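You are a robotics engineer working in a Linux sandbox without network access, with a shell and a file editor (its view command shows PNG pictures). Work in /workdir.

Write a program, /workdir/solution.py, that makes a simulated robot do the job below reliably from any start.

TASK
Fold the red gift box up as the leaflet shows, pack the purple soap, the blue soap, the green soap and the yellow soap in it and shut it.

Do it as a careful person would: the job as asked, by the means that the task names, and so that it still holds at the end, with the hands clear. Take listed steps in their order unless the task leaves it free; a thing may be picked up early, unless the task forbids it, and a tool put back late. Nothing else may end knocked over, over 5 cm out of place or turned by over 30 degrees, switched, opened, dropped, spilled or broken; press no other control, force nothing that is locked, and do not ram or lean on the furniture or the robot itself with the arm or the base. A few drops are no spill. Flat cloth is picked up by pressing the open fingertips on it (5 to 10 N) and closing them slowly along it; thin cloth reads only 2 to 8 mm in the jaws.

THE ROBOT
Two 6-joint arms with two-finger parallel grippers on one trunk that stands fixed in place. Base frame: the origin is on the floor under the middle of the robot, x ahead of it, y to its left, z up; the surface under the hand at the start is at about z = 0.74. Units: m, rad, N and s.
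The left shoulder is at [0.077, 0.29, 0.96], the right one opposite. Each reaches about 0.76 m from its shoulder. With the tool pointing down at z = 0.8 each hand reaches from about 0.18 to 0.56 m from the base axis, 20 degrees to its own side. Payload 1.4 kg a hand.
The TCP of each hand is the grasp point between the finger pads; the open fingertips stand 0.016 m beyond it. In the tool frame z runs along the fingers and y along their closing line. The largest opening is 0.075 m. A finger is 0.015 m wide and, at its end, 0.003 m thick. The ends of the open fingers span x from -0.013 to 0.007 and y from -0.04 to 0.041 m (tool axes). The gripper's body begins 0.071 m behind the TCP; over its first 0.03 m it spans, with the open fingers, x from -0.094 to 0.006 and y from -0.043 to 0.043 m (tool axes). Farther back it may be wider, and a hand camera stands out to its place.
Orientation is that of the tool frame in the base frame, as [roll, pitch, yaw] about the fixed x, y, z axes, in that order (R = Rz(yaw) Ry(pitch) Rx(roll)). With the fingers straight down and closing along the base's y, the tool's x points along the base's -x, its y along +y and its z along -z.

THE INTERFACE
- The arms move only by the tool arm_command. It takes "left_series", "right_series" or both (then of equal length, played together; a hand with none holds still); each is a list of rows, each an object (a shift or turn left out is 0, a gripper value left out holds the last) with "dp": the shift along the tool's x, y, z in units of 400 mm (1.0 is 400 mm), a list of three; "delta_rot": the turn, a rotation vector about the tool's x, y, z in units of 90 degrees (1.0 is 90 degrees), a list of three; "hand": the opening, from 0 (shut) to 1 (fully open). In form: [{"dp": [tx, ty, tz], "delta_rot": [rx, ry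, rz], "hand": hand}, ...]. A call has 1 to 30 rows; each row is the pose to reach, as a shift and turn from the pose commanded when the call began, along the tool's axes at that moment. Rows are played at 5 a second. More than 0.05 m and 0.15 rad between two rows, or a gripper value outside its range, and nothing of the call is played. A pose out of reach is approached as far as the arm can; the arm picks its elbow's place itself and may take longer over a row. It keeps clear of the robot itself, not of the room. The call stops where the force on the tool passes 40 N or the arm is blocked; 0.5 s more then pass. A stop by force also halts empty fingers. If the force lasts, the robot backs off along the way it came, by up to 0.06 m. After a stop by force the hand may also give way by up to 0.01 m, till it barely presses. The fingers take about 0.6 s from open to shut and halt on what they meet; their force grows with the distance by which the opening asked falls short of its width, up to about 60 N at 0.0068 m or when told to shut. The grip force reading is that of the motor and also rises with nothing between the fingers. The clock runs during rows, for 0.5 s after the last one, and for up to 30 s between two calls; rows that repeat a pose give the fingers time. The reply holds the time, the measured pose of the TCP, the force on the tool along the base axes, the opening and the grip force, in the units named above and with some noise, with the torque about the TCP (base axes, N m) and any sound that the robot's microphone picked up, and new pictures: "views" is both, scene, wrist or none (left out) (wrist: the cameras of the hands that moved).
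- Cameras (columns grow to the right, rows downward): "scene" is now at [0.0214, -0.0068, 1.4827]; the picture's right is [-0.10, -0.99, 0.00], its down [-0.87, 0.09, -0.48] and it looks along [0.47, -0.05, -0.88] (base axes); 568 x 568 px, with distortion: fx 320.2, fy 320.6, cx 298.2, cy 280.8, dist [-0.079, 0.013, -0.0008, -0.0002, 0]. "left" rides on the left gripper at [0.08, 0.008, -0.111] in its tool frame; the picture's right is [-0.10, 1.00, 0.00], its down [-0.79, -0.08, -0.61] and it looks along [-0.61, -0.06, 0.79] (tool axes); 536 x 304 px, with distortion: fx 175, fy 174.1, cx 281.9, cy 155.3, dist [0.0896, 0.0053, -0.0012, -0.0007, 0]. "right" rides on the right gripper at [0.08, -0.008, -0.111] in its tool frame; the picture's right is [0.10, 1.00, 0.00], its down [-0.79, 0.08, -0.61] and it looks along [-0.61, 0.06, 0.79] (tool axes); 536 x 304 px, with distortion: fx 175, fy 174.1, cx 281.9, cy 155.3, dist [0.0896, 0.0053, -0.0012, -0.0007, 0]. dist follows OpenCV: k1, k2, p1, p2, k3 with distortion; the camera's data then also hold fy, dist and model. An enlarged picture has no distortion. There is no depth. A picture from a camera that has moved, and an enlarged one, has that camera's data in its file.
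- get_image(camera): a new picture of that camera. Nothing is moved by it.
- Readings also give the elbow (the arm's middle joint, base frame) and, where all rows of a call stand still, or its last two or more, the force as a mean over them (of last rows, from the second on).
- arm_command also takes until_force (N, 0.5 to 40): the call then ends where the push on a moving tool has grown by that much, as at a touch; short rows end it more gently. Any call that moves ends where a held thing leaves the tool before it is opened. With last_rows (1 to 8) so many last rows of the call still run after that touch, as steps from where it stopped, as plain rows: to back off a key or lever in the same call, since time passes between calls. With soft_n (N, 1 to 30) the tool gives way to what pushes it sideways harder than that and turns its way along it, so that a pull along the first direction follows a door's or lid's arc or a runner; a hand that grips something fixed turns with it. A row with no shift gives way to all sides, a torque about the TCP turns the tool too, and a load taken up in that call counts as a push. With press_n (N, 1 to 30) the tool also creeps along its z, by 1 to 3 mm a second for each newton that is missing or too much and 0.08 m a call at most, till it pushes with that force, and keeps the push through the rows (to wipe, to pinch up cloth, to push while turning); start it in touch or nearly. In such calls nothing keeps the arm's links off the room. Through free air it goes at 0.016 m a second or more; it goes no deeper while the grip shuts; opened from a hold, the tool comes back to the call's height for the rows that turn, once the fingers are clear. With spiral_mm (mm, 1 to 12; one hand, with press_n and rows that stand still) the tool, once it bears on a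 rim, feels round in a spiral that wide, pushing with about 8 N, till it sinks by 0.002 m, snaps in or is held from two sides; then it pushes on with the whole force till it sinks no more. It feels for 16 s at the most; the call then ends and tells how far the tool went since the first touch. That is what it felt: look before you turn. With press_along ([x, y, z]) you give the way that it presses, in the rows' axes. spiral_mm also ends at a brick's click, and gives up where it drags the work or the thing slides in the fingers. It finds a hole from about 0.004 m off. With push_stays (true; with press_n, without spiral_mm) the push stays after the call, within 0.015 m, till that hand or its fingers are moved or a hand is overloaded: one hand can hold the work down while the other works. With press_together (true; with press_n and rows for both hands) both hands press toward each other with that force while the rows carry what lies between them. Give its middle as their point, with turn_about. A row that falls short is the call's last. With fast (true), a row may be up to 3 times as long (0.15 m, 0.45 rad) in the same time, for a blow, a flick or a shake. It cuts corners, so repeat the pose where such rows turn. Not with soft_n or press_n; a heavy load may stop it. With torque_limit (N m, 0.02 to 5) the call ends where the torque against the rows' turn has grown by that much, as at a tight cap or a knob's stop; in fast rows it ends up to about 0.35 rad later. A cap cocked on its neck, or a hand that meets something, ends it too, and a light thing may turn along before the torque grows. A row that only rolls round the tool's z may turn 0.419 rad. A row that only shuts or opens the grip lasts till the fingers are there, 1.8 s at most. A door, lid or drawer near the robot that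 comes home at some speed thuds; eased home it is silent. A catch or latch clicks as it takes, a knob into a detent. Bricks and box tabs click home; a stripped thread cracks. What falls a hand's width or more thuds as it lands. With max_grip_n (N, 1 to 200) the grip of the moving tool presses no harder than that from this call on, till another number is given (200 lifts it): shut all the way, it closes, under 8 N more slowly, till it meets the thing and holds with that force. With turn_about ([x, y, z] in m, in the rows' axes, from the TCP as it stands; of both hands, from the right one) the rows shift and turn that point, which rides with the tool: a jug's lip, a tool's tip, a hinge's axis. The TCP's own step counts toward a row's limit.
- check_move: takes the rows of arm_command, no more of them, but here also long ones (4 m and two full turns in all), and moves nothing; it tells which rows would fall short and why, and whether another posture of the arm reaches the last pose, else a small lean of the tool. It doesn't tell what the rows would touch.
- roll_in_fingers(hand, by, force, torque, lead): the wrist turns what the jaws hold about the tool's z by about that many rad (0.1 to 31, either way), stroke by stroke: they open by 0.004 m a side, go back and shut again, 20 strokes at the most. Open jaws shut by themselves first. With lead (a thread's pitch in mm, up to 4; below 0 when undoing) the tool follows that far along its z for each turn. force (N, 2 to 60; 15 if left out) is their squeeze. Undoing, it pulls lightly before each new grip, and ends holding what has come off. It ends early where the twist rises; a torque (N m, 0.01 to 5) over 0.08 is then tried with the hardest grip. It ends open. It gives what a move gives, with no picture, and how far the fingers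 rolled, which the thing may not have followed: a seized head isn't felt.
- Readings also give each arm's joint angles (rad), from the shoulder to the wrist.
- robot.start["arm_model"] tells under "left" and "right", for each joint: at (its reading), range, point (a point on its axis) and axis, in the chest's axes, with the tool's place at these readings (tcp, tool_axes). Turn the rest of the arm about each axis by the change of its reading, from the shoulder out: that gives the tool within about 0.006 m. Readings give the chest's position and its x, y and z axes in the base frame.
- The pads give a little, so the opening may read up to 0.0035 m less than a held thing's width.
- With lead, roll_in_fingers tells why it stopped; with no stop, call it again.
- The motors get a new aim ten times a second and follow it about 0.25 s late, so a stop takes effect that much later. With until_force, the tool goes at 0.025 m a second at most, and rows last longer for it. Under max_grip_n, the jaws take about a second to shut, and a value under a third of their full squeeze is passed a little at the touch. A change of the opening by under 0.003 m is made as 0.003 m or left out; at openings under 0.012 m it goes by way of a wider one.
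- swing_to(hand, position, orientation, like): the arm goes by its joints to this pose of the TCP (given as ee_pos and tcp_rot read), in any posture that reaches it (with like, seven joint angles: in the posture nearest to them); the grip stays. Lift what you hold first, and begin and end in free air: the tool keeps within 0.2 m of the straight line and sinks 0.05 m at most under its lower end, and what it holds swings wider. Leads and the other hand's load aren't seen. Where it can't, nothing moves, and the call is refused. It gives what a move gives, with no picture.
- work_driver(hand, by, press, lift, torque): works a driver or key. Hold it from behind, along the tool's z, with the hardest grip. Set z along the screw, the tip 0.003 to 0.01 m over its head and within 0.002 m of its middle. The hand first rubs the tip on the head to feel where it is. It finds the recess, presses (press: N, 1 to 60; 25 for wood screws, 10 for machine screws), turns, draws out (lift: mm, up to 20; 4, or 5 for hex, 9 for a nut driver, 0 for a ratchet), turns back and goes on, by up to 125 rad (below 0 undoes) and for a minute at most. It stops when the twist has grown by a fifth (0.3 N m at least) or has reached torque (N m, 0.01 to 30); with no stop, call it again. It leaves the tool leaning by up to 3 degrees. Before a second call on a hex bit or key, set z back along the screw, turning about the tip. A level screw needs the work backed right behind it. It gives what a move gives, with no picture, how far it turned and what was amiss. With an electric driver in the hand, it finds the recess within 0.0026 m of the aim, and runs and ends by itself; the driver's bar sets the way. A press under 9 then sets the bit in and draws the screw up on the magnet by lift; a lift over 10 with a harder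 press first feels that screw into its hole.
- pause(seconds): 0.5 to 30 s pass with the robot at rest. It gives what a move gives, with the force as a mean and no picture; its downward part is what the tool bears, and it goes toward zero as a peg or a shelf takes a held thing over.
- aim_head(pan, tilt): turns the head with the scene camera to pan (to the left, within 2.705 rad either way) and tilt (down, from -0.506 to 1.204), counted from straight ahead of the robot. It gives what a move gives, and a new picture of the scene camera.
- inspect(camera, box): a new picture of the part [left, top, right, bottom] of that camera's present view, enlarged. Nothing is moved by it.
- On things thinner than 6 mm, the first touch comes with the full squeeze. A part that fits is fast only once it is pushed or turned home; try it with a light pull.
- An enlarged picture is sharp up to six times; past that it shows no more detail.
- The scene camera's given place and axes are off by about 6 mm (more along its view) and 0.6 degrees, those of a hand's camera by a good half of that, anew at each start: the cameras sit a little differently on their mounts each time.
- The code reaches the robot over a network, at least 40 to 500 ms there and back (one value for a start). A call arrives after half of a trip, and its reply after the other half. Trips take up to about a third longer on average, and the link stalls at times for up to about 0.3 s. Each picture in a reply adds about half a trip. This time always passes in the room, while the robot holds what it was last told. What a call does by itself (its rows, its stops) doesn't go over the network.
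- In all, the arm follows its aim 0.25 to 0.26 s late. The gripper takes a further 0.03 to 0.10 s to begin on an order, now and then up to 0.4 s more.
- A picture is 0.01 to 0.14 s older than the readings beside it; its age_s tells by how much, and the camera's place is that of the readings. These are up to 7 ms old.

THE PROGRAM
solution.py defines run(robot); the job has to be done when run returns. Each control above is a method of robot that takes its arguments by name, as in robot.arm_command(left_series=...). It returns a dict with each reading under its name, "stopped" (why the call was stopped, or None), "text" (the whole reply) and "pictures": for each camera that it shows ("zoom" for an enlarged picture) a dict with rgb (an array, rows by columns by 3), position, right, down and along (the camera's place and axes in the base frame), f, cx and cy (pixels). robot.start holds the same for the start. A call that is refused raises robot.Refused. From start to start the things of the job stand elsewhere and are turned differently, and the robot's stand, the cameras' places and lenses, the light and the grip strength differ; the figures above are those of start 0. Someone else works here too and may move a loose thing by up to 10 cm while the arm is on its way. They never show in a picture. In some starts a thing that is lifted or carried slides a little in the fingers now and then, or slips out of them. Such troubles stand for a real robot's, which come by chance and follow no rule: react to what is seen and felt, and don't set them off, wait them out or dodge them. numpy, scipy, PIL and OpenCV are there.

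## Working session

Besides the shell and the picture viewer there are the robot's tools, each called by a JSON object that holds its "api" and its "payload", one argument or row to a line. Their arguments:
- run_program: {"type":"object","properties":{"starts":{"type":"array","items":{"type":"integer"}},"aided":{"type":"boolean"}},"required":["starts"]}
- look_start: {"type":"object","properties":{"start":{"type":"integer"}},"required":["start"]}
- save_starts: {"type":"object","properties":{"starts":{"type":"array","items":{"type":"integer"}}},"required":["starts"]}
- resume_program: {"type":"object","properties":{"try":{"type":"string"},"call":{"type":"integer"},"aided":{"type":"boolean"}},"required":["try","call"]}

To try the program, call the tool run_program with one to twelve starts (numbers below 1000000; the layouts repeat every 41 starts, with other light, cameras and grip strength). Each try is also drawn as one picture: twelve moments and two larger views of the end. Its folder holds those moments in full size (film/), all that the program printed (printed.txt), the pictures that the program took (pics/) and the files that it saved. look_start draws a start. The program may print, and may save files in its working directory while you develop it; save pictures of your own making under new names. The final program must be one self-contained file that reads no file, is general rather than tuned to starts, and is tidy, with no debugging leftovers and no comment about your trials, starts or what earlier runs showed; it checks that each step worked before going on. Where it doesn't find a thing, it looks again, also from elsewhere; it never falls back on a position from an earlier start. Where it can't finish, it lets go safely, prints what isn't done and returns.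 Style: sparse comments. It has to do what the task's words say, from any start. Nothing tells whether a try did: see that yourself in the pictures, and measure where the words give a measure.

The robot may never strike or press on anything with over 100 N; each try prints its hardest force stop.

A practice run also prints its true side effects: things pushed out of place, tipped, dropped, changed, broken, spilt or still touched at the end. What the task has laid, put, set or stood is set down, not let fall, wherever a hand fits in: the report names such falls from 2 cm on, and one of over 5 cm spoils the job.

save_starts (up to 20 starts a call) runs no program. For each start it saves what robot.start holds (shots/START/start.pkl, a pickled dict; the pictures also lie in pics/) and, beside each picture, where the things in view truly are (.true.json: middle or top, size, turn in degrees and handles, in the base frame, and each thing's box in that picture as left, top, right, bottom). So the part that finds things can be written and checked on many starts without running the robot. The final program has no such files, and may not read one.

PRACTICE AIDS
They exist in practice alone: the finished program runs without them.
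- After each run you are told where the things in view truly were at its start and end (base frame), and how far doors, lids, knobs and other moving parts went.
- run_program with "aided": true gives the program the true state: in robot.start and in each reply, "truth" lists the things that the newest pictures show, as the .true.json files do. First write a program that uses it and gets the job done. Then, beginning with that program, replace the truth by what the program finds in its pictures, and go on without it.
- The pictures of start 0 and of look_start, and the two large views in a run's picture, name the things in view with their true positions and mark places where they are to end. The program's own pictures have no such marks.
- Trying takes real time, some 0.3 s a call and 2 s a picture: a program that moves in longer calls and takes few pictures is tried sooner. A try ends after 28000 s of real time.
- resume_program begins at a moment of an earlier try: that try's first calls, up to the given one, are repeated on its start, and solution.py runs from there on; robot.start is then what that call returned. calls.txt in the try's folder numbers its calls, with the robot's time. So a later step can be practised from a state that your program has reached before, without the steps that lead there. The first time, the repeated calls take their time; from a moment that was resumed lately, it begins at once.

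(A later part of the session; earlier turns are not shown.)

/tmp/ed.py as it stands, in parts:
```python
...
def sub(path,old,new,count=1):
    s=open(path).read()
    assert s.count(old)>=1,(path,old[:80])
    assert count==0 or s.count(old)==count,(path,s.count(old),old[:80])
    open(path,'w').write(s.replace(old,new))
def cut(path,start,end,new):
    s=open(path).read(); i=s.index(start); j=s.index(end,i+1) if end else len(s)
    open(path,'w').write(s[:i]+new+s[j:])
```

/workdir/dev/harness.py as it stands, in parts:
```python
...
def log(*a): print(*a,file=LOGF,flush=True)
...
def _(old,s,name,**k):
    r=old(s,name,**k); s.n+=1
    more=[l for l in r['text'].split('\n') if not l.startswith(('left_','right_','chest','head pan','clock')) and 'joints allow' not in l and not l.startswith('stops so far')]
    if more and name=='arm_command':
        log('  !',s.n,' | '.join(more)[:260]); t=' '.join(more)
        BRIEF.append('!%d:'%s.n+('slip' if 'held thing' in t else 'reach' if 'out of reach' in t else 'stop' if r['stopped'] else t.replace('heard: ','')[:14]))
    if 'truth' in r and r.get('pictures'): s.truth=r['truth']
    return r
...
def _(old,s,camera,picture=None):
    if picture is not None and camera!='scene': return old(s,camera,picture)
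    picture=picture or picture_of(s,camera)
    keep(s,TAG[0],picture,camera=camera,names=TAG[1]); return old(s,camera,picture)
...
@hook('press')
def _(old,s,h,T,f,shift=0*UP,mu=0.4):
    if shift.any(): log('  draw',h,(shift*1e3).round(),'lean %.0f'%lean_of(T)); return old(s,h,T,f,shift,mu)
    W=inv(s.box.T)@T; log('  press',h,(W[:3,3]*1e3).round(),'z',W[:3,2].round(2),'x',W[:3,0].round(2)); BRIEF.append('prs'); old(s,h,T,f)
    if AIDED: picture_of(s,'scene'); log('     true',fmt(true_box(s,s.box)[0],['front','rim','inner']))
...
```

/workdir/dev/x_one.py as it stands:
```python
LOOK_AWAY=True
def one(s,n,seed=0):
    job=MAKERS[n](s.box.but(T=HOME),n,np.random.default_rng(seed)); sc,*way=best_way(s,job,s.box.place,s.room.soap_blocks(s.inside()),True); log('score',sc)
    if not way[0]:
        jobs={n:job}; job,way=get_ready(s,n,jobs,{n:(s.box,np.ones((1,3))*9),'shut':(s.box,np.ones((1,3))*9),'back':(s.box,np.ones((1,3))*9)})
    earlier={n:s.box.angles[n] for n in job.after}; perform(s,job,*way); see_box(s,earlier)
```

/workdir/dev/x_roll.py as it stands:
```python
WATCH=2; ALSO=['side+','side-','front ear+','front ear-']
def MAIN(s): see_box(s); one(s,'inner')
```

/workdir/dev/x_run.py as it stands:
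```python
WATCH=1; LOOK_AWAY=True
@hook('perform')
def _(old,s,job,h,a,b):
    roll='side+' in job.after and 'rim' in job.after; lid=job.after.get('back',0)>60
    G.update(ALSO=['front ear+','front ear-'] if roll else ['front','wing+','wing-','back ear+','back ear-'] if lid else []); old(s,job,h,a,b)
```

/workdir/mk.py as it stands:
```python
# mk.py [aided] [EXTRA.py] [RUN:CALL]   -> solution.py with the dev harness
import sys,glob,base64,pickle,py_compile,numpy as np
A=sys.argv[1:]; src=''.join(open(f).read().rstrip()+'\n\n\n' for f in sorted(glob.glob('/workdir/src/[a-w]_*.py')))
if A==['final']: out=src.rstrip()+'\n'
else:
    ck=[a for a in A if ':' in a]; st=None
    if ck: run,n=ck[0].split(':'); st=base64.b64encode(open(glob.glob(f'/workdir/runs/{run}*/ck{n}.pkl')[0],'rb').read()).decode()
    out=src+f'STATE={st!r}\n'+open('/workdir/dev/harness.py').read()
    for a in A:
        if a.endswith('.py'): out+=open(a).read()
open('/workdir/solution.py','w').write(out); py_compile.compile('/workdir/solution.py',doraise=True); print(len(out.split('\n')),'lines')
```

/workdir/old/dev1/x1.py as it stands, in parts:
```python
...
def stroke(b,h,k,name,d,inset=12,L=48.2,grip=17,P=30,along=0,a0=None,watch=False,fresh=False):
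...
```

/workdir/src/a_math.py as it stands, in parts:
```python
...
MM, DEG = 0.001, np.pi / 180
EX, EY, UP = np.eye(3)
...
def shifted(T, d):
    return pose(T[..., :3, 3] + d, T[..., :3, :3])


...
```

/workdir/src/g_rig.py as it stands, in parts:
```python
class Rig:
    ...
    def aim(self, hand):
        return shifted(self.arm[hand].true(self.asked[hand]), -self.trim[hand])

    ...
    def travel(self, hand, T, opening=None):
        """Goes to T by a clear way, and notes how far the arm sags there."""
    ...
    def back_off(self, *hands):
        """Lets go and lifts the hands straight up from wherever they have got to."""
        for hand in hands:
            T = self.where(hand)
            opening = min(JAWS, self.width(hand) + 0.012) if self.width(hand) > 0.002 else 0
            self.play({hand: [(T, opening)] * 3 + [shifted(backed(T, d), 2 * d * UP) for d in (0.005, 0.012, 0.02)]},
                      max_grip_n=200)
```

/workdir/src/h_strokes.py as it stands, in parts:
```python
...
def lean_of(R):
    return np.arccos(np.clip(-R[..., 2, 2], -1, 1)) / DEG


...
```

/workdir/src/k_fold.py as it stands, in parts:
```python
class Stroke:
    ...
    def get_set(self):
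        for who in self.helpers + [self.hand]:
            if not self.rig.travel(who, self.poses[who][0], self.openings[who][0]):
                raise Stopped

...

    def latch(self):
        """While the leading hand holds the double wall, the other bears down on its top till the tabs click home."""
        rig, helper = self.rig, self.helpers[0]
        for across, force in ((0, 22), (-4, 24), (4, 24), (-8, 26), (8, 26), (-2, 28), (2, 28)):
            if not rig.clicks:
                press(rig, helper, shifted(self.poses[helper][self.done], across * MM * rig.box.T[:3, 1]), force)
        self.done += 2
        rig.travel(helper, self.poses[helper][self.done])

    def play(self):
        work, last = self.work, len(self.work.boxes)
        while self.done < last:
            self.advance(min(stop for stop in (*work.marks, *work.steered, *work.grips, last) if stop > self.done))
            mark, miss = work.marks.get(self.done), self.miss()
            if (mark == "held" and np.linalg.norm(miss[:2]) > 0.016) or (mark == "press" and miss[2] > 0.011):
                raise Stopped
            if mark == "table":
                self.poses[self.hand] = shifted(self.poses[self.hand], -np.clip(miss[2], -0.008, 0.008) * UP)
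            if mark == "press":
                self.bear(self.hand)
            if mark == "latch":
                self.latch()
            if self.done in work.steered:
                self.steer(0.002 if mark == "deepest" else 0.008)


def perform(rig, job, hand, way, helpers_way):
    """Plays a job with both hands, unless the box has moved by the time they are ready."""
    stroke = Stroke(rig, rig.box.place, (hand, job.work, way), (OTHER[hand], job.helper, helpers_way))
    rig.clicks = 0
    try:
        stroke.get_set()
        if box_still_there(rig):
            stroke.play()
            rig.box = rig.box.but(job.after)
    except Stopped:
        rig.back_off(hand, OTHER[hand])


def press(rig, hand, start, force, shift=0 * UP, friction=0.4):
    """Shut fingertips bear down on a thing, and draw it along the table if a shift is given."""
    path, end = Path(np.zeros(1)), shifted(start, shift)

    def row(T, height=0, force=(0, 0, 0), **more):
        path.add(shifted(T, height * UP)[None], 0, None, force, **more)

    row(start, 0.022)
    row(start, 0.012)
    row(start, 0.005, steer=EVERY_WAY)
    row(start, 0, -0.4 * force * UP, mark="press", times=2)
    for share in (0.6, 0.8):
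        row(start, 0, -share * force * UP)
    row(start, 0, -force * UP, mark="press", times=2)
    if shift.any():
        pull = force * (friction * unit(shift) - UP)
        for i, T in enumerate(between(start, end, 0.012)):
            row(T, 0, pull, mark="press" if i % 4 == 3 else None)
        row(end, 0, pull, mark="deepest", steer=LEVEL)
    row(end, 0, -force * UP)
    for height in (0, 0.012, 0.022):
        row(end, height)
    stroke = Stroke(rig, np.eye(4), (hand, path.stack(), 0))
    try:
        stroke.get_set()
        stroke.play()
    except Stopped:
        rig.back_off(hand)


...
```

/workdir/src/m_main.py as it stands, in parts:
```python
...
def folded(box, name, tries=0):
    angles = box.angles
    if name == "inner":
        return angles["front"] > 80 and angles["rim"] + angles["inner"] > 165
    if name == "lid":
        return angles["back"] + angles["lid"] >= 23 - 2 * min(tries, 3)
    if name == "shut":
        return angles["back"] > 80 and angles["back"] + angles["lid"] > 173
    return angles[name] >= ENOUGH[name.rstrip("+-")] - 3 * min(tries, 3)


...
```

```bash
cd /workdir && cat > /tmp/e1.py <<'EOF'
import sys; sys.path.insert(0,'dev')
from ed import *
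cut('src/k_fold.py','''    def latch(self):''','''        while self.done < last:''','''    def latch(self):
        """The other hand bears down on the double wall, and the leading one then pinches its tabs into their slots."""
        rig, helper, opening = self.rig, self.helpers[0], self.rig.opening[self.hand]

        def pinch():
            for width in (opening - 0.0038, opening):
                rig.play({self.hand: [(rig.aim(self.hand), width)] * 4})

        for across, force in ((0, 22), (-4, 24), (4, 24), (-8, 26), (8, 26)):
            if not rig.clicks:
                start = shifted(self.poses[helper][self.done], across * MM * rig.box.T[:3, 1])
                press(rig, helper, start, force, meanwhile=pinch)
        self.done += 2
        rig.travel(helper, self.poses[helper][self.done])

    def play(self, last=None):
        work, last = self.work, last or len(self.work.boxes)
''')
sub('src/k_fold.py','''shift=0 * UP, friction=0.4):''','''shift=0 * UP, friction=0.4, meanwhile=None):''')
sub('src/k_fold.py','''    row(start, 0, -force * UP, mark="press", times=2)
''','''    row(start, 0, -force * UP, mark="press", times=2)
    down = len(path.poses)
''')
sub('src/k_fold.py','''        stroke.get_set()
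        stroke.play()
    except Stopped:
        rig.back_off(hand)
''','''        stroke.get_set()
        stroke.play(down)
        if meanwhile:
            meanwhile()
        stroke.play()
    except Stopped:
        rig.back_off(hand)
''')
sub('dev/harness.py','''def _(old,s,h,T,f,shift=0*UP,mu=0.4):
    if shift.any(): log('  draw',h,(shift*1e3).round(),'lean %.0f'%lean_of(T)); return old(s,h,T,f,shift,mu)''','''def _(old,s,h,T,f,shift=0*UP,friction=0.4,meanwhile=None):
    if shift.any(): log('  draw',h,(shift*1e3).round(),'lean %.0f'%lean_of(T)); return old(s,h,T,f,shift,friction)''')
sub('dev/harness.py','''BRIEF.append('prs'); old(s,h,T,f)''','''BRIEF.append('prs'); old(s,h,T,f,meanwhile=meanwhile)''')
EOF
python /tmp/e1.py; grep -n "press(" src/*.py dev/dry.py dev/fake.py; python mk.py dev/x_one.py dev/x_roll.py 088_start41:251
```

```text
src/k_fold.py:76:                press(rig, helper, start, force, meanwhile=pinch)
src/k_fold.py:110:def press(rig, hand, start, force, shift=0 * UP, friction=0.4, meanwhile=None):
src/k_fold.py:154:    press(rig, hand, poses[k], 11, shift)
src/l_soap.py:214:    press(rig, hand, start, 3, shift, 1.1)
2693 lines
```

{"api": "resume_program", "payload": {
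  "try": "088_start41",
  "call": 251,
  "aided": true
}}

```text
start 41: the program ran to its end; ended at 581 s after 32 calls; force stops 0; side effects: none; picture: runs/092_start41/film.png
truly, at the start (base frame, m): red gift box middle [0.401, -0.169, 0.741], turned 145.0 degrees; soap middle [0.552, 0.159, 0.75], turned -144.0 degrees; red gift box inside top [0.4, -0.17, 0.743], turned 145.0 degrees; soap middle [0.399, 0.144, 0.75], turned 167.0 degrees; soap middle [0.341, 0.048, 0.75], turned -33.0 degrees; soap middle [0.546, 0.067, 0.75], turned -100.0 degrees; red gift box back wall middle [0.337, -0.259, 0.741], turned to -0.0 degrees (shut 90.0, open 0.0); red gift box right back ear middle [0.243, -0.192, 0.741], turned to 0.0 degrees (shut 90.0, open 0.0); red gift box right side middle [0.307, -0.102, 0.741], turned to 0.0 degrees (shut 90.0, open 0.0); red gift box left back ear middle [0.432, -0.326, 0.741], turned to 0.0 degrees (shut 90.0, open 0.0); red gift box left side middle [0.496, -0.236, 0.741], turned to 0.0 degrees (shut 90.0, open 0.0); red gift box lid middle [0.276, -0.345, 0.741], turned to 0.0 degrees (shut 90.0, open 0.0); red gift box front wall middle [0.466, -0.079, 0.741], turned to -0.0 degrees (shut 90.0, open 0.0); red gift box right front ear middle [0.372, -0.01, 0.741], turned to -0.0 degrees (shut 90.0, open 0.0); red gift box right lid wing middle [0.188, -0.287, 0.741], turned to 0.0 degrees (shut 90.0, open 0.0); red gift box wall top middle [0.481, -0.056, 0.741], turned to -0.0 degrees (shut 90.0, open 0.0)
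truly, at the end (base frame, m): red gift box middle [0.381, -0.128, 0.741], turned 177.0 degrees; soap middle [0.552, 0.159, 0.75], turned -144.0 degrees; red gift box inside top [0.381, -0.13, 0.743], turned 177.0 degrees; soap middle [0.399, 0.144, 0.75], turned 167.0 degrees; soap middle [0.296, 0.242, 0.75], turned -14.0 degrees; soap middle [0.298, 0.091, 0.75], turned -63.0 degrees; red gift box right lid wing middle [0.265, -0.342, 0.742], turned to -0.0 degrees (shut 90.0, open 0.0); red gift box right back ear middle [0.278, -0.233, 0.765], turned to -12.9 degrees (shut 90.0, open 0.0); red gift box lid flap middle [0.366, -0.445, 0.742], turned to 0.0 degrees (shut 90.0, open 0.0); red gift box lid middle [0.371, -0.344, 0.742], turned to -0.1 degrees (shut 90.0, open 0.0); red gift box back wall middle [0.376, -0.239, 0.742], turned to 0.1 degrees (shut 90.0, open 0.0); red gift box right side middle [0.289, -0.124, 0.766], turned to 89.0 degrees (shut 90.0, open 0.0); red gift box left lid wing middle [0.476, -0.352, 0.742], turned to 0.2 degrees (shut 90.0, open 0.0); red gift box left back ear middle [0.484, -0.238, 0.765], turned to -36.7 degrees (shut 90.0, open 0.0); red gift box right front ear middle [0.322, -0.042, 0.766], turned to 89.6 degrees (shut 90.0, open 0.0)
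truly, parts that move: red gift box back wall turns from 90 (shut) to 0 (open) degrees: -0 at the start, -0.1 to 0.2 on the way, 0.1 at the end; red gift box right back ear turns from 90 (shut) to 0 (open) degrees: 0 at the start, -13 to 0 on the way, -12.9 at the end; red gift box right side turns from 90 (shut) to 0 (open) degrees: 0 at the start, 0 to 89 on the way, 89 at the end; red gift box left back ear turns from 90 (shut) to 0 (open) degrees: 0 at the start, -36.7 to 0 on the way, -36.7 at the end; red gift box left side turns from 90 (shut) to 0 (open) degrees: 0 at the start, 0 to 89 on the way, 89 at the end; red gift box lid turns from 90 (shut) to 0 (open) degrees: 0 at the start, -0.1 to 0 on the way, -0.1 at the end; red gift box front wall turns from 90 (shut) to 0 (open) degrees: -0 at the start, -0 to 90.8 on the way, 89.4 at the end; red gift box right front ear turns from 90 (shut) to 0 (open) degrees: -0 at the start, -0 to 92.1 on the way, 89.6 at the end
VIS[inner3/18] rollL !267:slip prs !275:click, click=89,85,93 DONE | n=282 clock=574 t=81
```

```bash
cd /workdir && cat src/l_soap.py
```

```text
SPOTS = [(x, y) for y in (39, -26) for x in (-40, 40)]
OPEN_FOR_SOAP, SHUT_ON_SOAP, OFF_SOAP = 0.07, 0.03, 0.053


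def soap_grips(alongs=(-0.026, -0.02, -0.011, 0, 0.011, 0.02, 0.026)):
    """Poses of a hand in a soap's axes; the jaws close across its width."""
    flip, tilt, along = every((0, 180), range(-56, 57, 7), alongs)
    R = turn(flip[:, None] * DEG * UP) @ turn(tilt[:, None] * DEG * EY) @ np.diag([-1.0, 1, -1])
    height = -0.005 + 0.007 * np.abs(np.sin(tilt * DEG))
    return pose(np.c_[along, 0 * along, height], R), -np.abs(tilt) / 14 - np.abs(along) * 100


def stances(T, rolls, pitches=(0,)):
    """A soap at T, also tipped a little with one edge still down."""
    roll, pitch = every(rolls, pitches) * DEG
    R = turn(roll[:, None] * EX) @ turn(pitch[:, None] * EY)
    return T @ pose(UP * (np.abs(R[:, 2]) @ SOAP / 2 - SOAP[2] / 2)[:, None], R), -(np.abs(roll) + np.abs(pitch)) * 12


def soap_points(T):
    return apply(T, every((-0.5, -0.17, 0.17, 0.5), (-0.5, 0, 0.5), (-0.5,)).T * SOAP)


def lowest_way(rig, name, hand, postures, grip):
    """The hand's poses by way of these postures, each as low as is clear; or None."""
    arm = rig.arm[hand]
    counts = np.abs(np.diff(postures, axis=0)).max(1) / 0.1 + np.linalg.norm(np.diff(arm.at(postures)[:, :3, 3], axis=0), axis=1) / 0.025
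    poses = arm.at(np.concatenate([np.linspace(a, b, int(n) + 3) for a, b, n in zip(postures, postures[1:], counts)]))
    under = np.array([soap_points(T) for T in poses @ inv(grip)])
    drop = UP * (TABLE - under[..., 2].min(1))[:, None]
    poses, under = shifted(poses, drop), under + drop[:, None]
    if rig.room.depth(under.mean(1)).min() < 0.03:
        return None
    blocks = rig.box.blocks() + rig.room.soap_blocks([name]) + rig.room.fixtures
    heights = np.full(len(poses), np.inf)
    for height in (0.015, 0.036, 0.066, 0.085):
        todo = np.flatnonzero(np.isinf(heights))
        todo = todo[distances(under[todo] + height * UP, blocks).min(1) > 0.012 + 0.013 * (height < 0.03)] if len(todo) else todo
        if len(todo):
            heights[todo[rig.merit(hand, shifted(poses[todo], height * UP), SOAP[1], without=[name]) > 1]] = height
    if np.isinf(heights).any():
        return None
    heights = np.max([np.pad(heights, 2, "edge")[i:i + len(heights)] for i in range(5)], 0)
    return shifted(poses, heights[:, None] * UP)


def low_way(rig, name, hand, first, last, grip):
    """The lowest way from above the soap to above its goal: straight, or round what stands between."""
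    a, b = rig.arm[hand].solve(np.array([first, last]))
    middle, aside = rig.arm[hand].at((a + b) / 2), np.cross(UP, unit(gap(first, last)[:3] + 1e-6))
    vias = [[]] + [[rig.arm[hand].solve(shifted(middle, d * aside))] for d in (0.06, -0.06, 0.12, -0.12, 0.19, -0.19)]
    ways = [lowest_way(rig, name, hand, np.array([a, *via, b]), grip) for via in vias]
    return min((way for way in ways if way is not None), key=lambda way: (way[:, 2, 3] - first[2, 3]).sum(), default=None)


def any_way(rig, name, hand, first, last, grip):
    """A way over the table that may rise higher."""
    arm, room, other = rig.arm[hand], rig.room, rig.body(OTHER[hand])
    blocks = [TOP] + rig.box.blocks() + room.soap_blocks([name]) + room.fixtures

    def spare(q):
        P = np.array([soap_points(T) for T in arm.at(q) @ inv(grip)])
        return np.minimum.reduce([room.clearance(spheres(hand, q, SOAP[1]), rig.box, [other], [name]),
                                  distances(P, blocks).min(1) - 0.012, room.depth(P.mean(1)) - 0.02])

    ends = arm.solve(shifted(np.array([first, last]), 0.04 * UP))
    way = spare(ends).min() > 0 and leeway(arm.asked(ends)).min() > 0 and find_way(*ends, spare, 0.005, rig.rng)
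    return np.array([arm.at(ends[0])] + poses_along(arm, way, 0.03)) if way else None


def plan_carry(rig, name, start, goals, likings):
    """The best way to take a soap to one of these poses: the hand, its poses on the way and the goal."""
    grips, liking = soap_grips()
    starts, start_liking = stances(start, (0, -11, 11))
    options = []
    for hand in SIDE:
        merit = rig.merit(hand, starts[:, None] @ grips, OPEN_FOR_SOAP, without=[name], touching=True)
        value = np.where(merit > 0, np.minimum(merit, 8) + start_liking[:, None] + liking, -99)
        mine = []
        for g in np.argsort(-value.max(0))[:max(24, 6000 // len(goals))]:
            s = np.argmax(value[:, g])
            if value[s, g] < -90:
                break
            merit = rig.merit(hand, goals @ grips[g], OFF_SOAP, without=[name], touching=True)
            total = np.where(merit > 0, np.minimum(merit, 8) + likings + value[s, g], -99)
            mine += [(total[k], hand, g, s, k) for k in np.argsort(-total)[:2] if total[k] > -90]
        options += sorted(mine, reverse=True)[:14]
    options.sort(reverse=True)
    for find, (_, hand, g, s, k) in [(low_way, option) for option in options] + [(any_way, option) for option in options[:4]]:
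        first, last = starts[s] @ grips[g], goals[k] @ grips[g]
        way = find(rig, name, hand, first, last, grips[g])
        if way is not None:
            return hand, first, way, last, goals[k]
    return None


def take(rig, name, hand, first):
    """Looks at the soap from close by, feels with open fingers what it lies on, and grips it. Gives the hand's pose."""
    rig.travel(hand, shifted(first, 0.05 * UP), OPEN_FOR_SOAP)
    offset = soap_offset(rig, name, hand)
    if offset is None:
        return None
    first = offset @ first
    floor = shifted(first, -0.005 * UP)
    if not rig.play({hand: between(rig.aim(hand), floor, 0.013) + [rig.loaded(hand, floor, -2 * UP)] * 2}):
        return None
    first = shifted(first, np.clip((rig.where(hand) - floor)[2, 3], -0.008, 0.025) * UP)
    return first if rig.play({hand: [first] + [(first, SHUT_ON_SOAP)] * 4}) else None


def carry(rig, name, hand, first, way, last, goal):
    def holding():
        return SOAP[1] - 0.007 < rig.width(hand) < SOAP[1] + 0.008

    taken = take(rig, name, hand, first)
    done = taken is not None and holding()
    if done:
        across = between(taken, shifted(way[0], max(0, (taken - first)[2, 3]) * UP), 0.015) + list(way[1:])
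        lower = between(way[-1], shifted(last, 0.001 * UP), 0.012) + [last]
        done = all(rig.play({hand: rows}) and holding() for rows in (across, lower))
    if done:
        rig.play({hand: [(last, OFF_SOAP)] * 4 + between(last, shifted(last, 0.07 * UP), 0.02)})
        rig.room.soaps[name] = level(goal, TABLE + 2 * HALF_CARD * in_tray(rig.box, goal))
    else:
        if holding():
            rig.move(hand, shifted(rig.where(hand), -0.08 * UP), step=0.008, until_force=12)
        rig.back_off(hand)
    rig.stand_aside(hand)
    see_soaps(rig)


def packed(box, T):
    """Whether a soap lies flat in the tray and leaves room for the wings and the flap."""
    P = apply(inv(box.T), soap_points(T)) / MM
    return np.abs(P[:, 0]).max() < 82 and P[:, 1].min() > -64 and P[:, 1].max() < 83 and P[:, 2].max() < 8


def packing_hand(box):
    """The hand on the side away from the lid."""
    return min(SIDE, key=lambda hand: SIDE[hand] * box.T[1, 1])


def table_spots(rig, name, passed, hand):
    """Poses on the table near a hand that are clear of the other soaps and of these points."""
    room, shoulder = rig.room, np.array([0.06, 0.3 * SIDE[hand], TABLE])
    middle = apply(inv(room.edge), shoulder)[1]
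    depth, along, yaw = every(np.arange(0.042, 0.42, 0.02), middle + np.arange(-0.6, 0.6, 0.02), (0, 25, -25, 90))
    P = apply(room.edge, np.c_[depth, along, 0 * depth + SOAP[2] / 2])
    x, y, _ = (P - shoulder).T
    near = (np.hypot(x, y) < np.where(yaw < 90, 0.675, 0.5)) & (P[:, 0] > 0.26) & (distances(P, room.fixtures) > 0.08)
    spots = pose(P, turn((np.arctan2(y, x) + yaw * DEG)[:, None] * UP))[near & (room.depth(P) > 0.04)]
    P = np.array([soap_points(T) for T in spots])
    clear = cKDTree(passed[:, :2]).query(P[..., :2], distance_upper_bound=0.1)[0].min(1) > 0.02
    return spots[clear & (distances(P, room.soap_blocks([name])).min(1) > 0.027)]


def ease(rig, hand, spots, box, grips=None):
    """How well a hand could take a soap from each of these poses, were the other soaps gone."""
    grips, liking = grips or soap_grips((-0.011, 0.011))
    merit = rig.merit(hand, spots[:, None] @ grips, OPEN_FOR_SOAP, box, True, HUES, True)
    return np.where(merit > 0, np.minimum(merit, 8) + liking + 5, 0).max(1)


def set_down_at(rig, name, spots, liking):
    order = np.argsort(-liking - rig.rng.uniform(0, 1, len(liking)))
    for some in (order[:100], rig.rng.permutation(order[100:])[:150]):
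        goals = np.concatenate([spots[some], spots[some] @ pose(R=turn(np.pi * UP))])
        plan = len(some) and plan_carry(rig, name, rig.room.soaps[name], goals, np.tile(liking[some], 2))
        if plan:
            carry(rig, name, *plan)
            return True
    return False


def hooks(T, way, rng):
    """Poses in which the shut fingers lie over the soap's edge, so that they can draw it this way."""
    back = -way @ T[:3, :3]
    axis = np.argmax(np.abs(back[:2]) / SOAP[:2] ** 0.5)
    edge = np.clip(back * SOAP[axis] / 2 / abs(back[axis]), 0.009 - SOAP / 2, SOAP / 2 - 0.009)
    edge[axis] = np.sign(back[axis]) * SOAP[axis] / 2
    out = np.sign(back[axis]) * np.eye(3)[axis]
    R = leaning(rng, 6000, 68)
    R = R[(lean_of(R) > 40) & (R[:, :, 2] @ out > 0.4)]
    P = SHUT_FINGERS @ np.swapaxes(R, 1, 2)
    rows = np.arange(len(R))
    lowest = P[rows, np.argmin(P[..., 2], 1)]
    behind = (lowest @ out)[:, None] - P @ out - 0.009
    k = np.argmin(np.where(behind > 0, P[..., 2], 1), 1)
    good = (behind[rows, k] < 0.004) & (P[rows, k, 2] - lowest[:, 2] > 0.0028)
    return T @ pose(edge + UP * SOAP[2] / 2 - P[rows, k], R)[good]


def draw_nearer(rig, name):
    """Draws a soap that no hand can take hold of toward one of them."""
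    T, room = rig.room.soaps[name], rig.room
    blocks = rig.box.blocks() + room.soap_blocks([name]) + room.fixtures
    options = []
    for hand, angle in itertools.product(SIDE, range(-45, 46, 15)):
        shoulder = unit([0.06 - T[0, 3], 0.3 * SIDE[hand] - T[1, 3], 0])
        way = turn(angle * DEG * UP) @ shoulder
        lengths = np.arange(0.01, 0.085, 0.01)
        P = soap_points(T) + UP * 0.003 + lengths[:, None, None] * way
        free = (distances(P, blocks).min(1) > np.minimum(lengths / 2, 0.012)) & (room.depth(P).min(1) > 0.015)
        shift = 0.01 * np.cumprod(free).sum() * way
        if shift @ shoulder > 0.018:
            poses = hooks(T, way, rig.rng)
            merit = np.minimum(*(rig.merit(hand, shifted(poses, d), 0, without=[name]) for d in (0 * shift, shift)))
            value = np.where(merit > 0, np.minimum(merit, 6) - lean_of(poses) / 5, -99)
            gain = shift @ shoulder * 100 + 3 * (hand == packing_hand(rig.box))
            options += [(value[k] + gain, hand, poses[k], shift) for k in np.argsort(-value)[:1] if value[k] > -90]
    if not options:
        return False
    _, hand, start, shift = max(options, key=lambda option: option[0])
    press(rig, hand, start, 3, shift, 1.1)
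    rig.stand_aside(hand)
    room.soaps[name] = shifted(T, shift)
    see_soaps(rig)
    return True


def park(rig, name, passed, box):
    """Takes a soap to a spot clear of these points, from which it can be fetched when the box stands so."""
    spots = table_spots(rig, name, passed, packing_hand(box))
    value = ease(rig, packing_hand(box), spots, box)
    spots, value = spots[value > 4], value[value > 4]
    blocked = (np.linalg.norm(spots[:, None, :2, 3] - spots[:, :2, 3], axis=-1) < 0.08).sum(1)
    return set_down_at(rig, name, spots, value - 7 * blocked / max(len(spots), 1))


def fetch(rig, name, passed):
    """Brings a soap that is hard to reach better within reach of the packing hand."""
    hand = packing_hand(rig.box)
    now = ease(rig, hand, rig.room.soaps[name][None], rig.box)[0]
    if now > 9.5:
        return False
    spots = table_spots(rig, name, passed, hand)
    value = ease(rig, hand, spots, rig.box)
    return set_down_at(rig, name, spots[value > now + 2], value[value > now + 2]) or (now < 7 and draw_nearer(rig, name))


def clear_the_table(rig, now, later, box):
    """Moves the soaps out of the way of what comes now, and if it can be, of all that comes later too."""
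    def in_the_way(points):
        tree = cKDTree(points[:, :2])
        return [name for name in names if tree.query(soap_points(rig.room.soaps[name])[:, :2])[0].min() < 0.011]

    for _ in range(14):
        names = [name for name, T in rig.room.soaps.items() if not (folded(rig.box, "back") and in_tray(rig.box, T))]
        names.sort(key=lambda name: rig.room.soaps[name][0, 3])
        far = [name for name in names if ease(rig, packing_hand(box), rig.room.soaps[name][None], box)[0] < 3]
        if not (any(any(park(rig, name, later, box) for name in group) or any(fetch(rig, name, now) for name in group)
                    for group in (far, in_the_way(later))) or any(park(rig, name, now, rig.box) for name in in_the_way(now))):
            return


def free_spots(rig, name):
    """Poses in the tray that are clear of the other soaps, with how much they are liked."""
    box, goals, likings = rig.box, [np.zeros((0, 4, 4))], [[]]
    for (x, y), flip in itertools.product(SPOTS, (0, np.pi)):
        T = pose(box.point(x, y, 3) + UP * SOAP[2] / 2, box.T[:3, :3] @ turn(flip * UP))
        if distances(soap_points(T) + 0.005 * UP, rig.room.soap_blocks([name])).min() > 0.002:
            poses, liking = stances(T, (0, -12, 12), (0, -9, 9, -18, 18))
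            goals.append(poses)
            likings.append(liking)
    return np.concatenate(goals), np.concatenate(likings)


def pack_one(rig, name):
    goals, likings = free_spots(rig, name)
    plan = len(goals) and plan_carry(rig, name, rig.room.soaps[name], goals, likings)
    if plan:
        carry(rig, name, *plan)
    return bool(plan)


def hand_on(rig, name):
    """Takes a soap to a spot from which fewer moves bring it into the tray."""
    grips, liking = soap_grips((-0.011, 0.011))
    spots = np.concatenate([rig.rng.permutation(table_spots(rig, name, rig.box.footprint(), hand))[:400] for hand in SIDE])
    spots = spots[np.linalg.norm(spots[:, :2, 3] - rig.room.soaps[name][:2, 3], axis=1) > 0.03]
    starts, ends = (np.array([rig.merit(hand, poses[:, None] @ grips, opening, None, True, [name], True) for hand in SIDE])
                    for poses, opening in ((spots, OPEN_FOR_SOAP), (free_spots(rig, name)[0], OFF_SOAP)))
    for moves in (1, 2):
        ends = ends.max(1, keepdims=True, initial=0)
        value = np.where((starts > 3) & (ends > 0.5), np.minimum(starts, 8) + np.minimum(ends, 5) + liking, 0).max((0, 2))
        if set_down_at(rig, name, spots[value > 2], value[value > 2]):
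            return True
        ends = starts[:, value > 2]
    return False


def make_room(rig, names):
    """Moves the box to where one of these soaps can be put in, or else anywhere away from them."""
    room, (grips, _) = rig.room, soap_grips()
    places, cost = places_around(room, rig.box, True)
    inside, corners = inv(rig.box.place) @ free_spots(rig, names[0])[0][::4], rim_of(rig.box.but(T=HOME))
    options = []
    for k in np.argsort(cost + rig.rng.uniform(0, 1.5, len(cost))):
        box = rig.box.but(T=places[k] @ HOME)
        if (cost[k] > 0.7 and box_fits(room, corners, places[k]) > 10
                and way_for_box(room, rig.box, places[k], room.soap_blocks(rig.inside()))[1] > 0.003):
            merit = [np.minimum(*(rig.merit(hand, poses[:, None] @ grips, OPEN_FOR_SOAP, box, True, HUES, True).max(0, initial=0)
                                  for poses in (np.array([room.soaps[name] for name in names]), places[k] @ inside)))
                     for hand in SIDE]
            options.append((min(np.max(merit), 5) - cost[k] / 2, k))
        if len(options) > 60:
            break
    if options:
        move_box(rig, places[max(options)[1]])


def pack(rig):
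    """Puts the soaps in one by one. Those out of reach are brought nearer; if that doesn't help, the box is moved."""
    for to_go in range(len(HUES), 0, -1):
        for attempt in range(14):
            see_box(rig)
            names = [name for name, T in rig.room.soaps.items() if not packed(rig.box, T)]
            if len(names) < to_go:
                break
            names.sort(key=lambda name: np.linalg.norm(rig.room.soaps[name][:2, 3] - rig.box.T[:2, 3]))
            names = list(np.roll(names, -(attempt // 2)))
            ways = (pack_one,) if attempt % 5 == 4 else (pack_one, hand_on, draw_nearer)
            if not any(way(rig, name) for way in ways for name in names):
                make_room(rig, names)
        else:
            raise Failed("the soaps are not all in the box")
```

```bash
cd /workdir && sed -i 's/angles\["rim"\] + angles\["inner"\] > 165/angles["rim"] + angles["inner"] > 150/' src/m_main.py && python mk.py dev/x_run.py && export OMP_NUM_THREADS=1 OPENBLAS_NUM_THREADS=1 && timeout 300 python dev/dry.py 3 && (nohup python dev/dry.py 2 4 5 6 8 9 10 11 13 14 17 18 19 21 22 23 24 26 27 28 30 31 33 35 36 37 38 39 > /tmp/dry_b.txt 2>&1 &)
```

```text
2690 lines
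3 p0L p2R hookL80/60 drag[170,45] s s f T f f f b T b w w f l b PK0L PK2L PK1L PK3L shut OK | 295 35s
```

{"api": "run_program", "payload": {
  "starts": [89,116,111,94,107,83,84,87,90,91],
  "aided": true
}}

```text
start 89: the program ran to its end; ended at 1275 s after 631 calls; force stops 4, the hardest at 49 N; side effects: none; picture: runs/093_start89/film.png
truly, at the start (base frame, m): red gift box middle [0.281, -0.149, 0.741], turned 136.0 degrees; soap middle [0.432, 0.142, 0.75], turned -123.0 degrees; red gift box inside top [0.28, -0.15, 0.743], turned 136.0 degrees; soap middle [0.51, 0.212, 0.75], turned -6.0 degrees; soap middle [0.603, -0.012, 0.75], turned -2.0 degrees; soap middle [0.666, 0.146, 0.75], turned -89.0 degrees; red gift box front wall middle [0.358, -0.07, 0.741], turned to -0.0 degrees (shut 90.0, open 0.0); red gift box wall top middle [0.378, -0.05, 0.741], turned to -0.0 degrees (shut 90.0, open 0.0); red gift box left side middle [0.363, -0.23, 0.741], turned to 0.0 degrees (shut 90.0, open 0.0); red gift box right side middle [0.198, -0.068, 0.741], turned to 0.0 degrees (shut 90.0, open 0.0); red gift box inner wall middle [0.397, -0.031, 0.741], turned to 0.0 degrees (shut 90.0, open 0.0); red gift box left front ear middle [0.442, -0.15, 0.741], turned to -0.0 degrees (shut 90.0, open 0.0); gift box leaflet middle [0.44, -0.32, 0.875], turned -136.0 degrees; red gift box back wall middle [0.203, -0.228, 0.741], turned to -0.0 degrees (shut 90.0, open 0.0); red gift box right front ear middle [0.277, 0.012, 0.741], turned to -0.0 degrees (shut 90.0, open 0.0); red gift box left back ear middle [0.286, -0.308, 0.741], turned to 0.0 degrees (shut 90.0, open 0.0)
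truly, at the end (base frame, m): red gift box middle [0.417, 0.087, 0.741], turned 94.0 degrees; soap middle [0.627, 0.268, 0.75], turned 20.0 degrees; red gift box inside top [0.416, 0.087, 0.743], turned 94.0 degrees; soap middle [0.558, 0.339, 0.75], turned 94.0 degrees; soap middle [0.626, -0.041, 0.75], turned -32.0 degrees; soap middle [0.641, 0.172, 0.75], turned -39.0 degrees; gift box leaflet middle [0.44, -0.32, 0.875], turned -136.0 degrees; red gift box left back ear middle [0.319, -0.028, 0.765], turned to -32.1 degrees (shut 90.0, open 0.0); red gift box left lid wing middle [0.206, -0.034, 0.742], turned to 0.2 degrees (shut 90.0, open 0.0); red gift box left side middle [0.424, -0.005, 0.766], turned to 86.6 degrees (shut 90.0, open 0.0)
truly, parts that move: red gift box front wall turns from 90 (shut) to 0 (open) degrees: -0 at the start, -0.2 to 90.6 on the way, 51.8 at the end; red gift box wall top turns from 90 (shut) to 0 (open) degrees: -0 at the start, -0 to 70.4 on the way, 35.2 at the end; red gift box left side turns from 90 (shut) to 0 (open) degrees: 0 at the start, 0 to 160.3 on the way, 86.6 at the end; red gift box right side turns from 90 (shut) to 0 (open) degrees: 0 at the start, 0 to 159.9 on the way, 86.6 at the end; red gift box inner wall turns from 90 (shut) to 0 (open) degrees: 0 at the start, 0 to 130.2 on the way, 74.8 at the end; red gift box left front ear turns from 90 (shut) to 0 (open) degrees: -0 at the start, -75.7 to 158.7 on the way, 84.7 at the end; red gift box back wall turns from 90 (shut) to 0 (open) degrees: -0 at the start, -1.3 to 1.1 on the way, 0.1 at the end; red gift box right front ear turns from 90 (shut) to 0 (open) degrees: -0 at the start, -71.9 to 149.5 on the way, 84.7 at the end
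cal7 cal9 pkL(4) pkL(3) draw(79) pkL(4) pkL(2) dra dra side+L=88 side-R=85 fe+L=77 tow fe-R=83 tow frontL=43,11,2 VIS[rim11/1 inner2/18] tow VIS[rim11/1 inner2/18] rollL !295:stop=33,84,92 VIS[front33/50 rim84/8 inner92/59] rollL !318:stop=43,76,86 rollL !334:stop=43,76,86 VIS[rim76/8 inner86/61] rollL !349:stop=44,73,83 tow tow tow tow rollL prs !394:slip prs prs prs prs=53,50,64 tow tow tow tow rollL=55,47,61 tow tow tow tow rollR=57,48,63 tow tow tow tow rollR=52,50,64 tow VIS[inner64/74] tow VIS[inner64/74] tow VIS[inner63/74] tow VIS[inner64/74] rollL=53,47,62 FAILED the inner does not stay folded | n=630 clock=1267 t=1967

start 116: the program ran to its end; ended at 1141 s after 544 calls; force stops 0; side effects: none; picture: runs/093_start116/film.png
truly, at the start (base frame, m): red gift box middle [0.42, -0.153, 0.741], turned 137.0 degrees; soap middle [0.598, 0.009, 0.75], turned 35.0 degrees; red gift box inside top [0.419, -0.155, 0.743], turned 137.0 degrees; soap middle [0.588, 0.118, 0.75], turned 23.0 degrees; soap middle [0.694, -0.038, 0.75], turned -5.0 degrees; soap middle [0.75, 0.084, 0.75], turned -105.0 degrees; red gift box back wall middle [0.344, -0.234, 0.741], turned to -0.0 degrees (shut 90.0, open 0.0); red gift box right back ear middle [0.26, -0.155, 0.741], turned to 0.0 degrees (shut 90.0, open 0.0); red gift box left back ear middle [0.429, -0.313, 0.741], turned to 0.0 degrees (shut 90.0, open 0.0); red gift box right side middle [0.335, -0.074, 0.741], turned to 0.0 degrees (shut 90.0, open 0.0); red gift box left side middle [0.504, -0.232, 0.741], turned to 0.0 degrees (shut 90.0, open 0.0); red gift box lid middle [0.272, -0.311, 0.741], turned to 0.0 degrees (shut 90.0, open 0.0); red gift box right lid wing middle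 [0.193, -0.242, 0.741], turned to 0.0 degrees (shut 90.0, open 0.0); red gift box left lid wing middle [0.347, -0.386, 0.741], turned to 0.0 degrees (shut 90.0, open 0.0); red gift box front wall middle [0.495, -0.072, 0.741], turned to -0.0 degrees (shut 90.0, open 0.0); red gift box right front ear middle [0.412, 0.008, 0.741], turned to -0.0 degrees (shut 90.0, open 0.0)
truly, at the end (base frame, m): red gift box middle [0.564, 0.083, 0.741], turned 146.0 degrees; soap middle [0.64, 0.211, 0.75], turned -33.0 degrees; red gift box inside top [0.563, 0.081, 0.743], turned 146.0 degrees; soap middle [0.283, -0.194, 0.75], turned -67.0 degrees; soap middle [0.697, 0.27, 0.75], turned -22.0 degrees; soap middle [0.285, -0.335, 0.75], turned 109.0 degrees; red gift box lid flap middle [0.405, -0.156, 0.838], turned to 57.4 degrees (shut 90.0, open 0.0); gift box leaflet middle [0.53, -0.441, 0.875], turned -136.0 degrees; red gift box right side middle [0.487, 0.134, 0.766], turned to 89.3 degrees (shut 90.0, open 0.0); red gift box right front ear middle [0.558, 0.187, 0.766], turned to 89.6 degrees (shut 90.0, open 0.0); red gift box right lid wing middle [0.379, -0.039, 0.805], turned to 90.9 degrees (shut 90.0, open 0.0); red gift box lid middle [0.448, -0.09, 0.787], turned to 6.9 degrees (shut 90.0, open 0.0); red gift box right back ear middle [0.464, 0.049, 0.766], turned to 90.1 degrees (shut 90.0, open 0.0); red gift box left lid wing middle [0.523, -0.135, 0.805], turned to 90.6 degrees (shut 90.0, open 0.0)
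truly, parts that move: red gift box back wall turns from 90 (shut) to 0 (open) degrees: -0 at the start, -0.3 to 16.1 on the way, 16.1 at the end; red gift box right back ear turns from 90 (shut) to 0 (open) degrees: 0 at the start, -69.4 to 172 on the way, 90.1 at the end; red gift box left back ear turns from 90 (shut) to 0 (open) degrees: 0 at the start, -73.8 to 172 on the way, 90.3 at the end; red gift box right side turns from 90 (shut) to 0 (open) degrees: 0 at the start, 0 to 158.5 on the way, 89.3 at the end; red gift box left side turns from 90 (shut) to 0 (open) degrees: 0 at the start, 0 to 159.8 on the way, 91.4 at the end; red gift box lid turns from 90 (shut) to 0 (open) degrees: 0 at the start, -0.2 to 6.9 on the way, 6.9 at the end; red gift box right lid wing turns from 90 (shut) to 0 (open) degrees: 0 at the start, 0 to 172 on the way, 90.9 at the end; red gift box left lid wing turns from 90 (shut) to 0 (open) degrees: 0 at the start, 0 to 172 on the way, 90.6 at the end
cal10 cal9 !63:slip pkL(190) pkL(9) pkL(13) pkL(7) draw(49) draw(48) draw(81) pkR(14) side-R=85 tow side+L=87 pkL(7) fe+L=76 tow fe-R=85 frontL=42,15,2 rollL !288:slip prs !297:click, click=90,80,89 VIS[rim80/92] be-R=90 VIS[rim80/92] tow be+L=91 pkL(2) wing+L=1 pkL(4) tow wing+L=1 pkR(4) wing+L boxmoved=2 wing+L=92 wing-R=92 flapL=59 tow tow lidR=7,16 FAILED there is no way to fold the back | n=543 clock=1119 t=1659

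start 111: the program ran to its end; ended at 566 s after 251 calls; force stops 0; side effects: none; picture: runs/093_start111/film.png
truly, at the start (base frame, m): red gift box middle [0.429, -0.264, 0.741], turned 179.0 degrees; soap middle [0.436, 0.046, 0.75], turned -48.0 degrees; red gift box inside top [0.429, -0.266, 0.743], turned 179.0 degrees; soap middle [0.383, 0.226, 0.75], turned -151.0 degrees; soap middle [0.554, 0.22, 0.75], turned -149.0 degrees; soap middle [0.695, 0.051, 0.75], turned -168.0 degrees; red gift box right front ear middle [0.316, -0.149, 0.741], turned to -0.0 degrees (shut 90.0, open 0.0); red gift box wall top middle [0.432, -0.126, 0.741], turned to -0.0 degrees (shut 90.0, open 0.0); red gift box front wall middle [0.432, -0.154, 0.741], turned to -0.0 degrees (shut 90.0, open 0.0); red gift box inner wall middle [0.433, -0.099, 0.741], turned to 0.0 degrees (shut 90.0, open 0.0); red gift box right side middle [0.314, -0.262, 0.741], turned to 0.0 degrees (shut 90.0, open 0.0); red gift box left front ear middle [0.547, -0.155, 0.741], turned to -0.0 degrees (shut 90.0, open 0.0); red gift box right back ear middle [0.311, -0.372, 0.741], turned to 0.0 degrees (shut 90.0, open 0.0); red gift box left side middle [0.545, -0.267, 0.741], turned to 0.0 degrees (shut 90.0, open 0.0); red gift box back wall middle [0.426, -0.375, 0.741], turned to -0.0 degrees (shut 90.0, open 0.0); red gift box left back ear middle [0.542, -0.377, 0.741], turned to 0.0 degrees (shut 90.0, open 0.0)
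truly, at the end (base frame, m): red gift box middle [0.43, -0.094, 0.741], turned 135.0 degrees; soap middle [0.625, 0.295, 0.75], turned -1.0 degrees; red gift box inside top [0.429, -0.096, 0.743], turned 135.0 degrees; soap middle [0.362, 0.004, 0.75], turned 45.0 degrees; soap middle [0.545, 0.297, 0.75], turned 91.0 degrees; soap middle [0.668, 0.216, 0.75], turned 172.0 degrees; red gift box lid flap middle [0.207, -0.321, 0.741], turned to 0.0 degrees (shut 90.0, open 0.0); red gift box lid middle [0.278, -0.249, 0.742], turned to -0.1 degrees (shut 90.0, open 0.0); red gift box left lid wing middle [0.351, -0.325, 0.742], turned to 0.1 degrees (shut 90.0, open 0.0); red gift box right lid wing middle [0.201, -0.177, 0.741], turned to -0.3 degrees (shut 90.0, open 0.0); red gift box back wall middle [0.352, -0.173, 0.742], turned to 0.0 degrees (shut 90.0, open 0.0); red gift box left back ear middle [0.434, -0.246, 0.764], turned to -34.4 degrees (shut 90.0, open 0.0); red gift box right back ear middle [0.277, -0.091, 0.763], turned to -38.3 degrees (shut 90.0, open 0.0); red gift box left side middle [0.497, -0.16, 0.766], turned to 85.0 degrees (shut 90.0, open 0.0); red gift box right side middle [0.362, -0.028, 0.765], turned to 81.9 degrees (shut 90.0, open 0.0)
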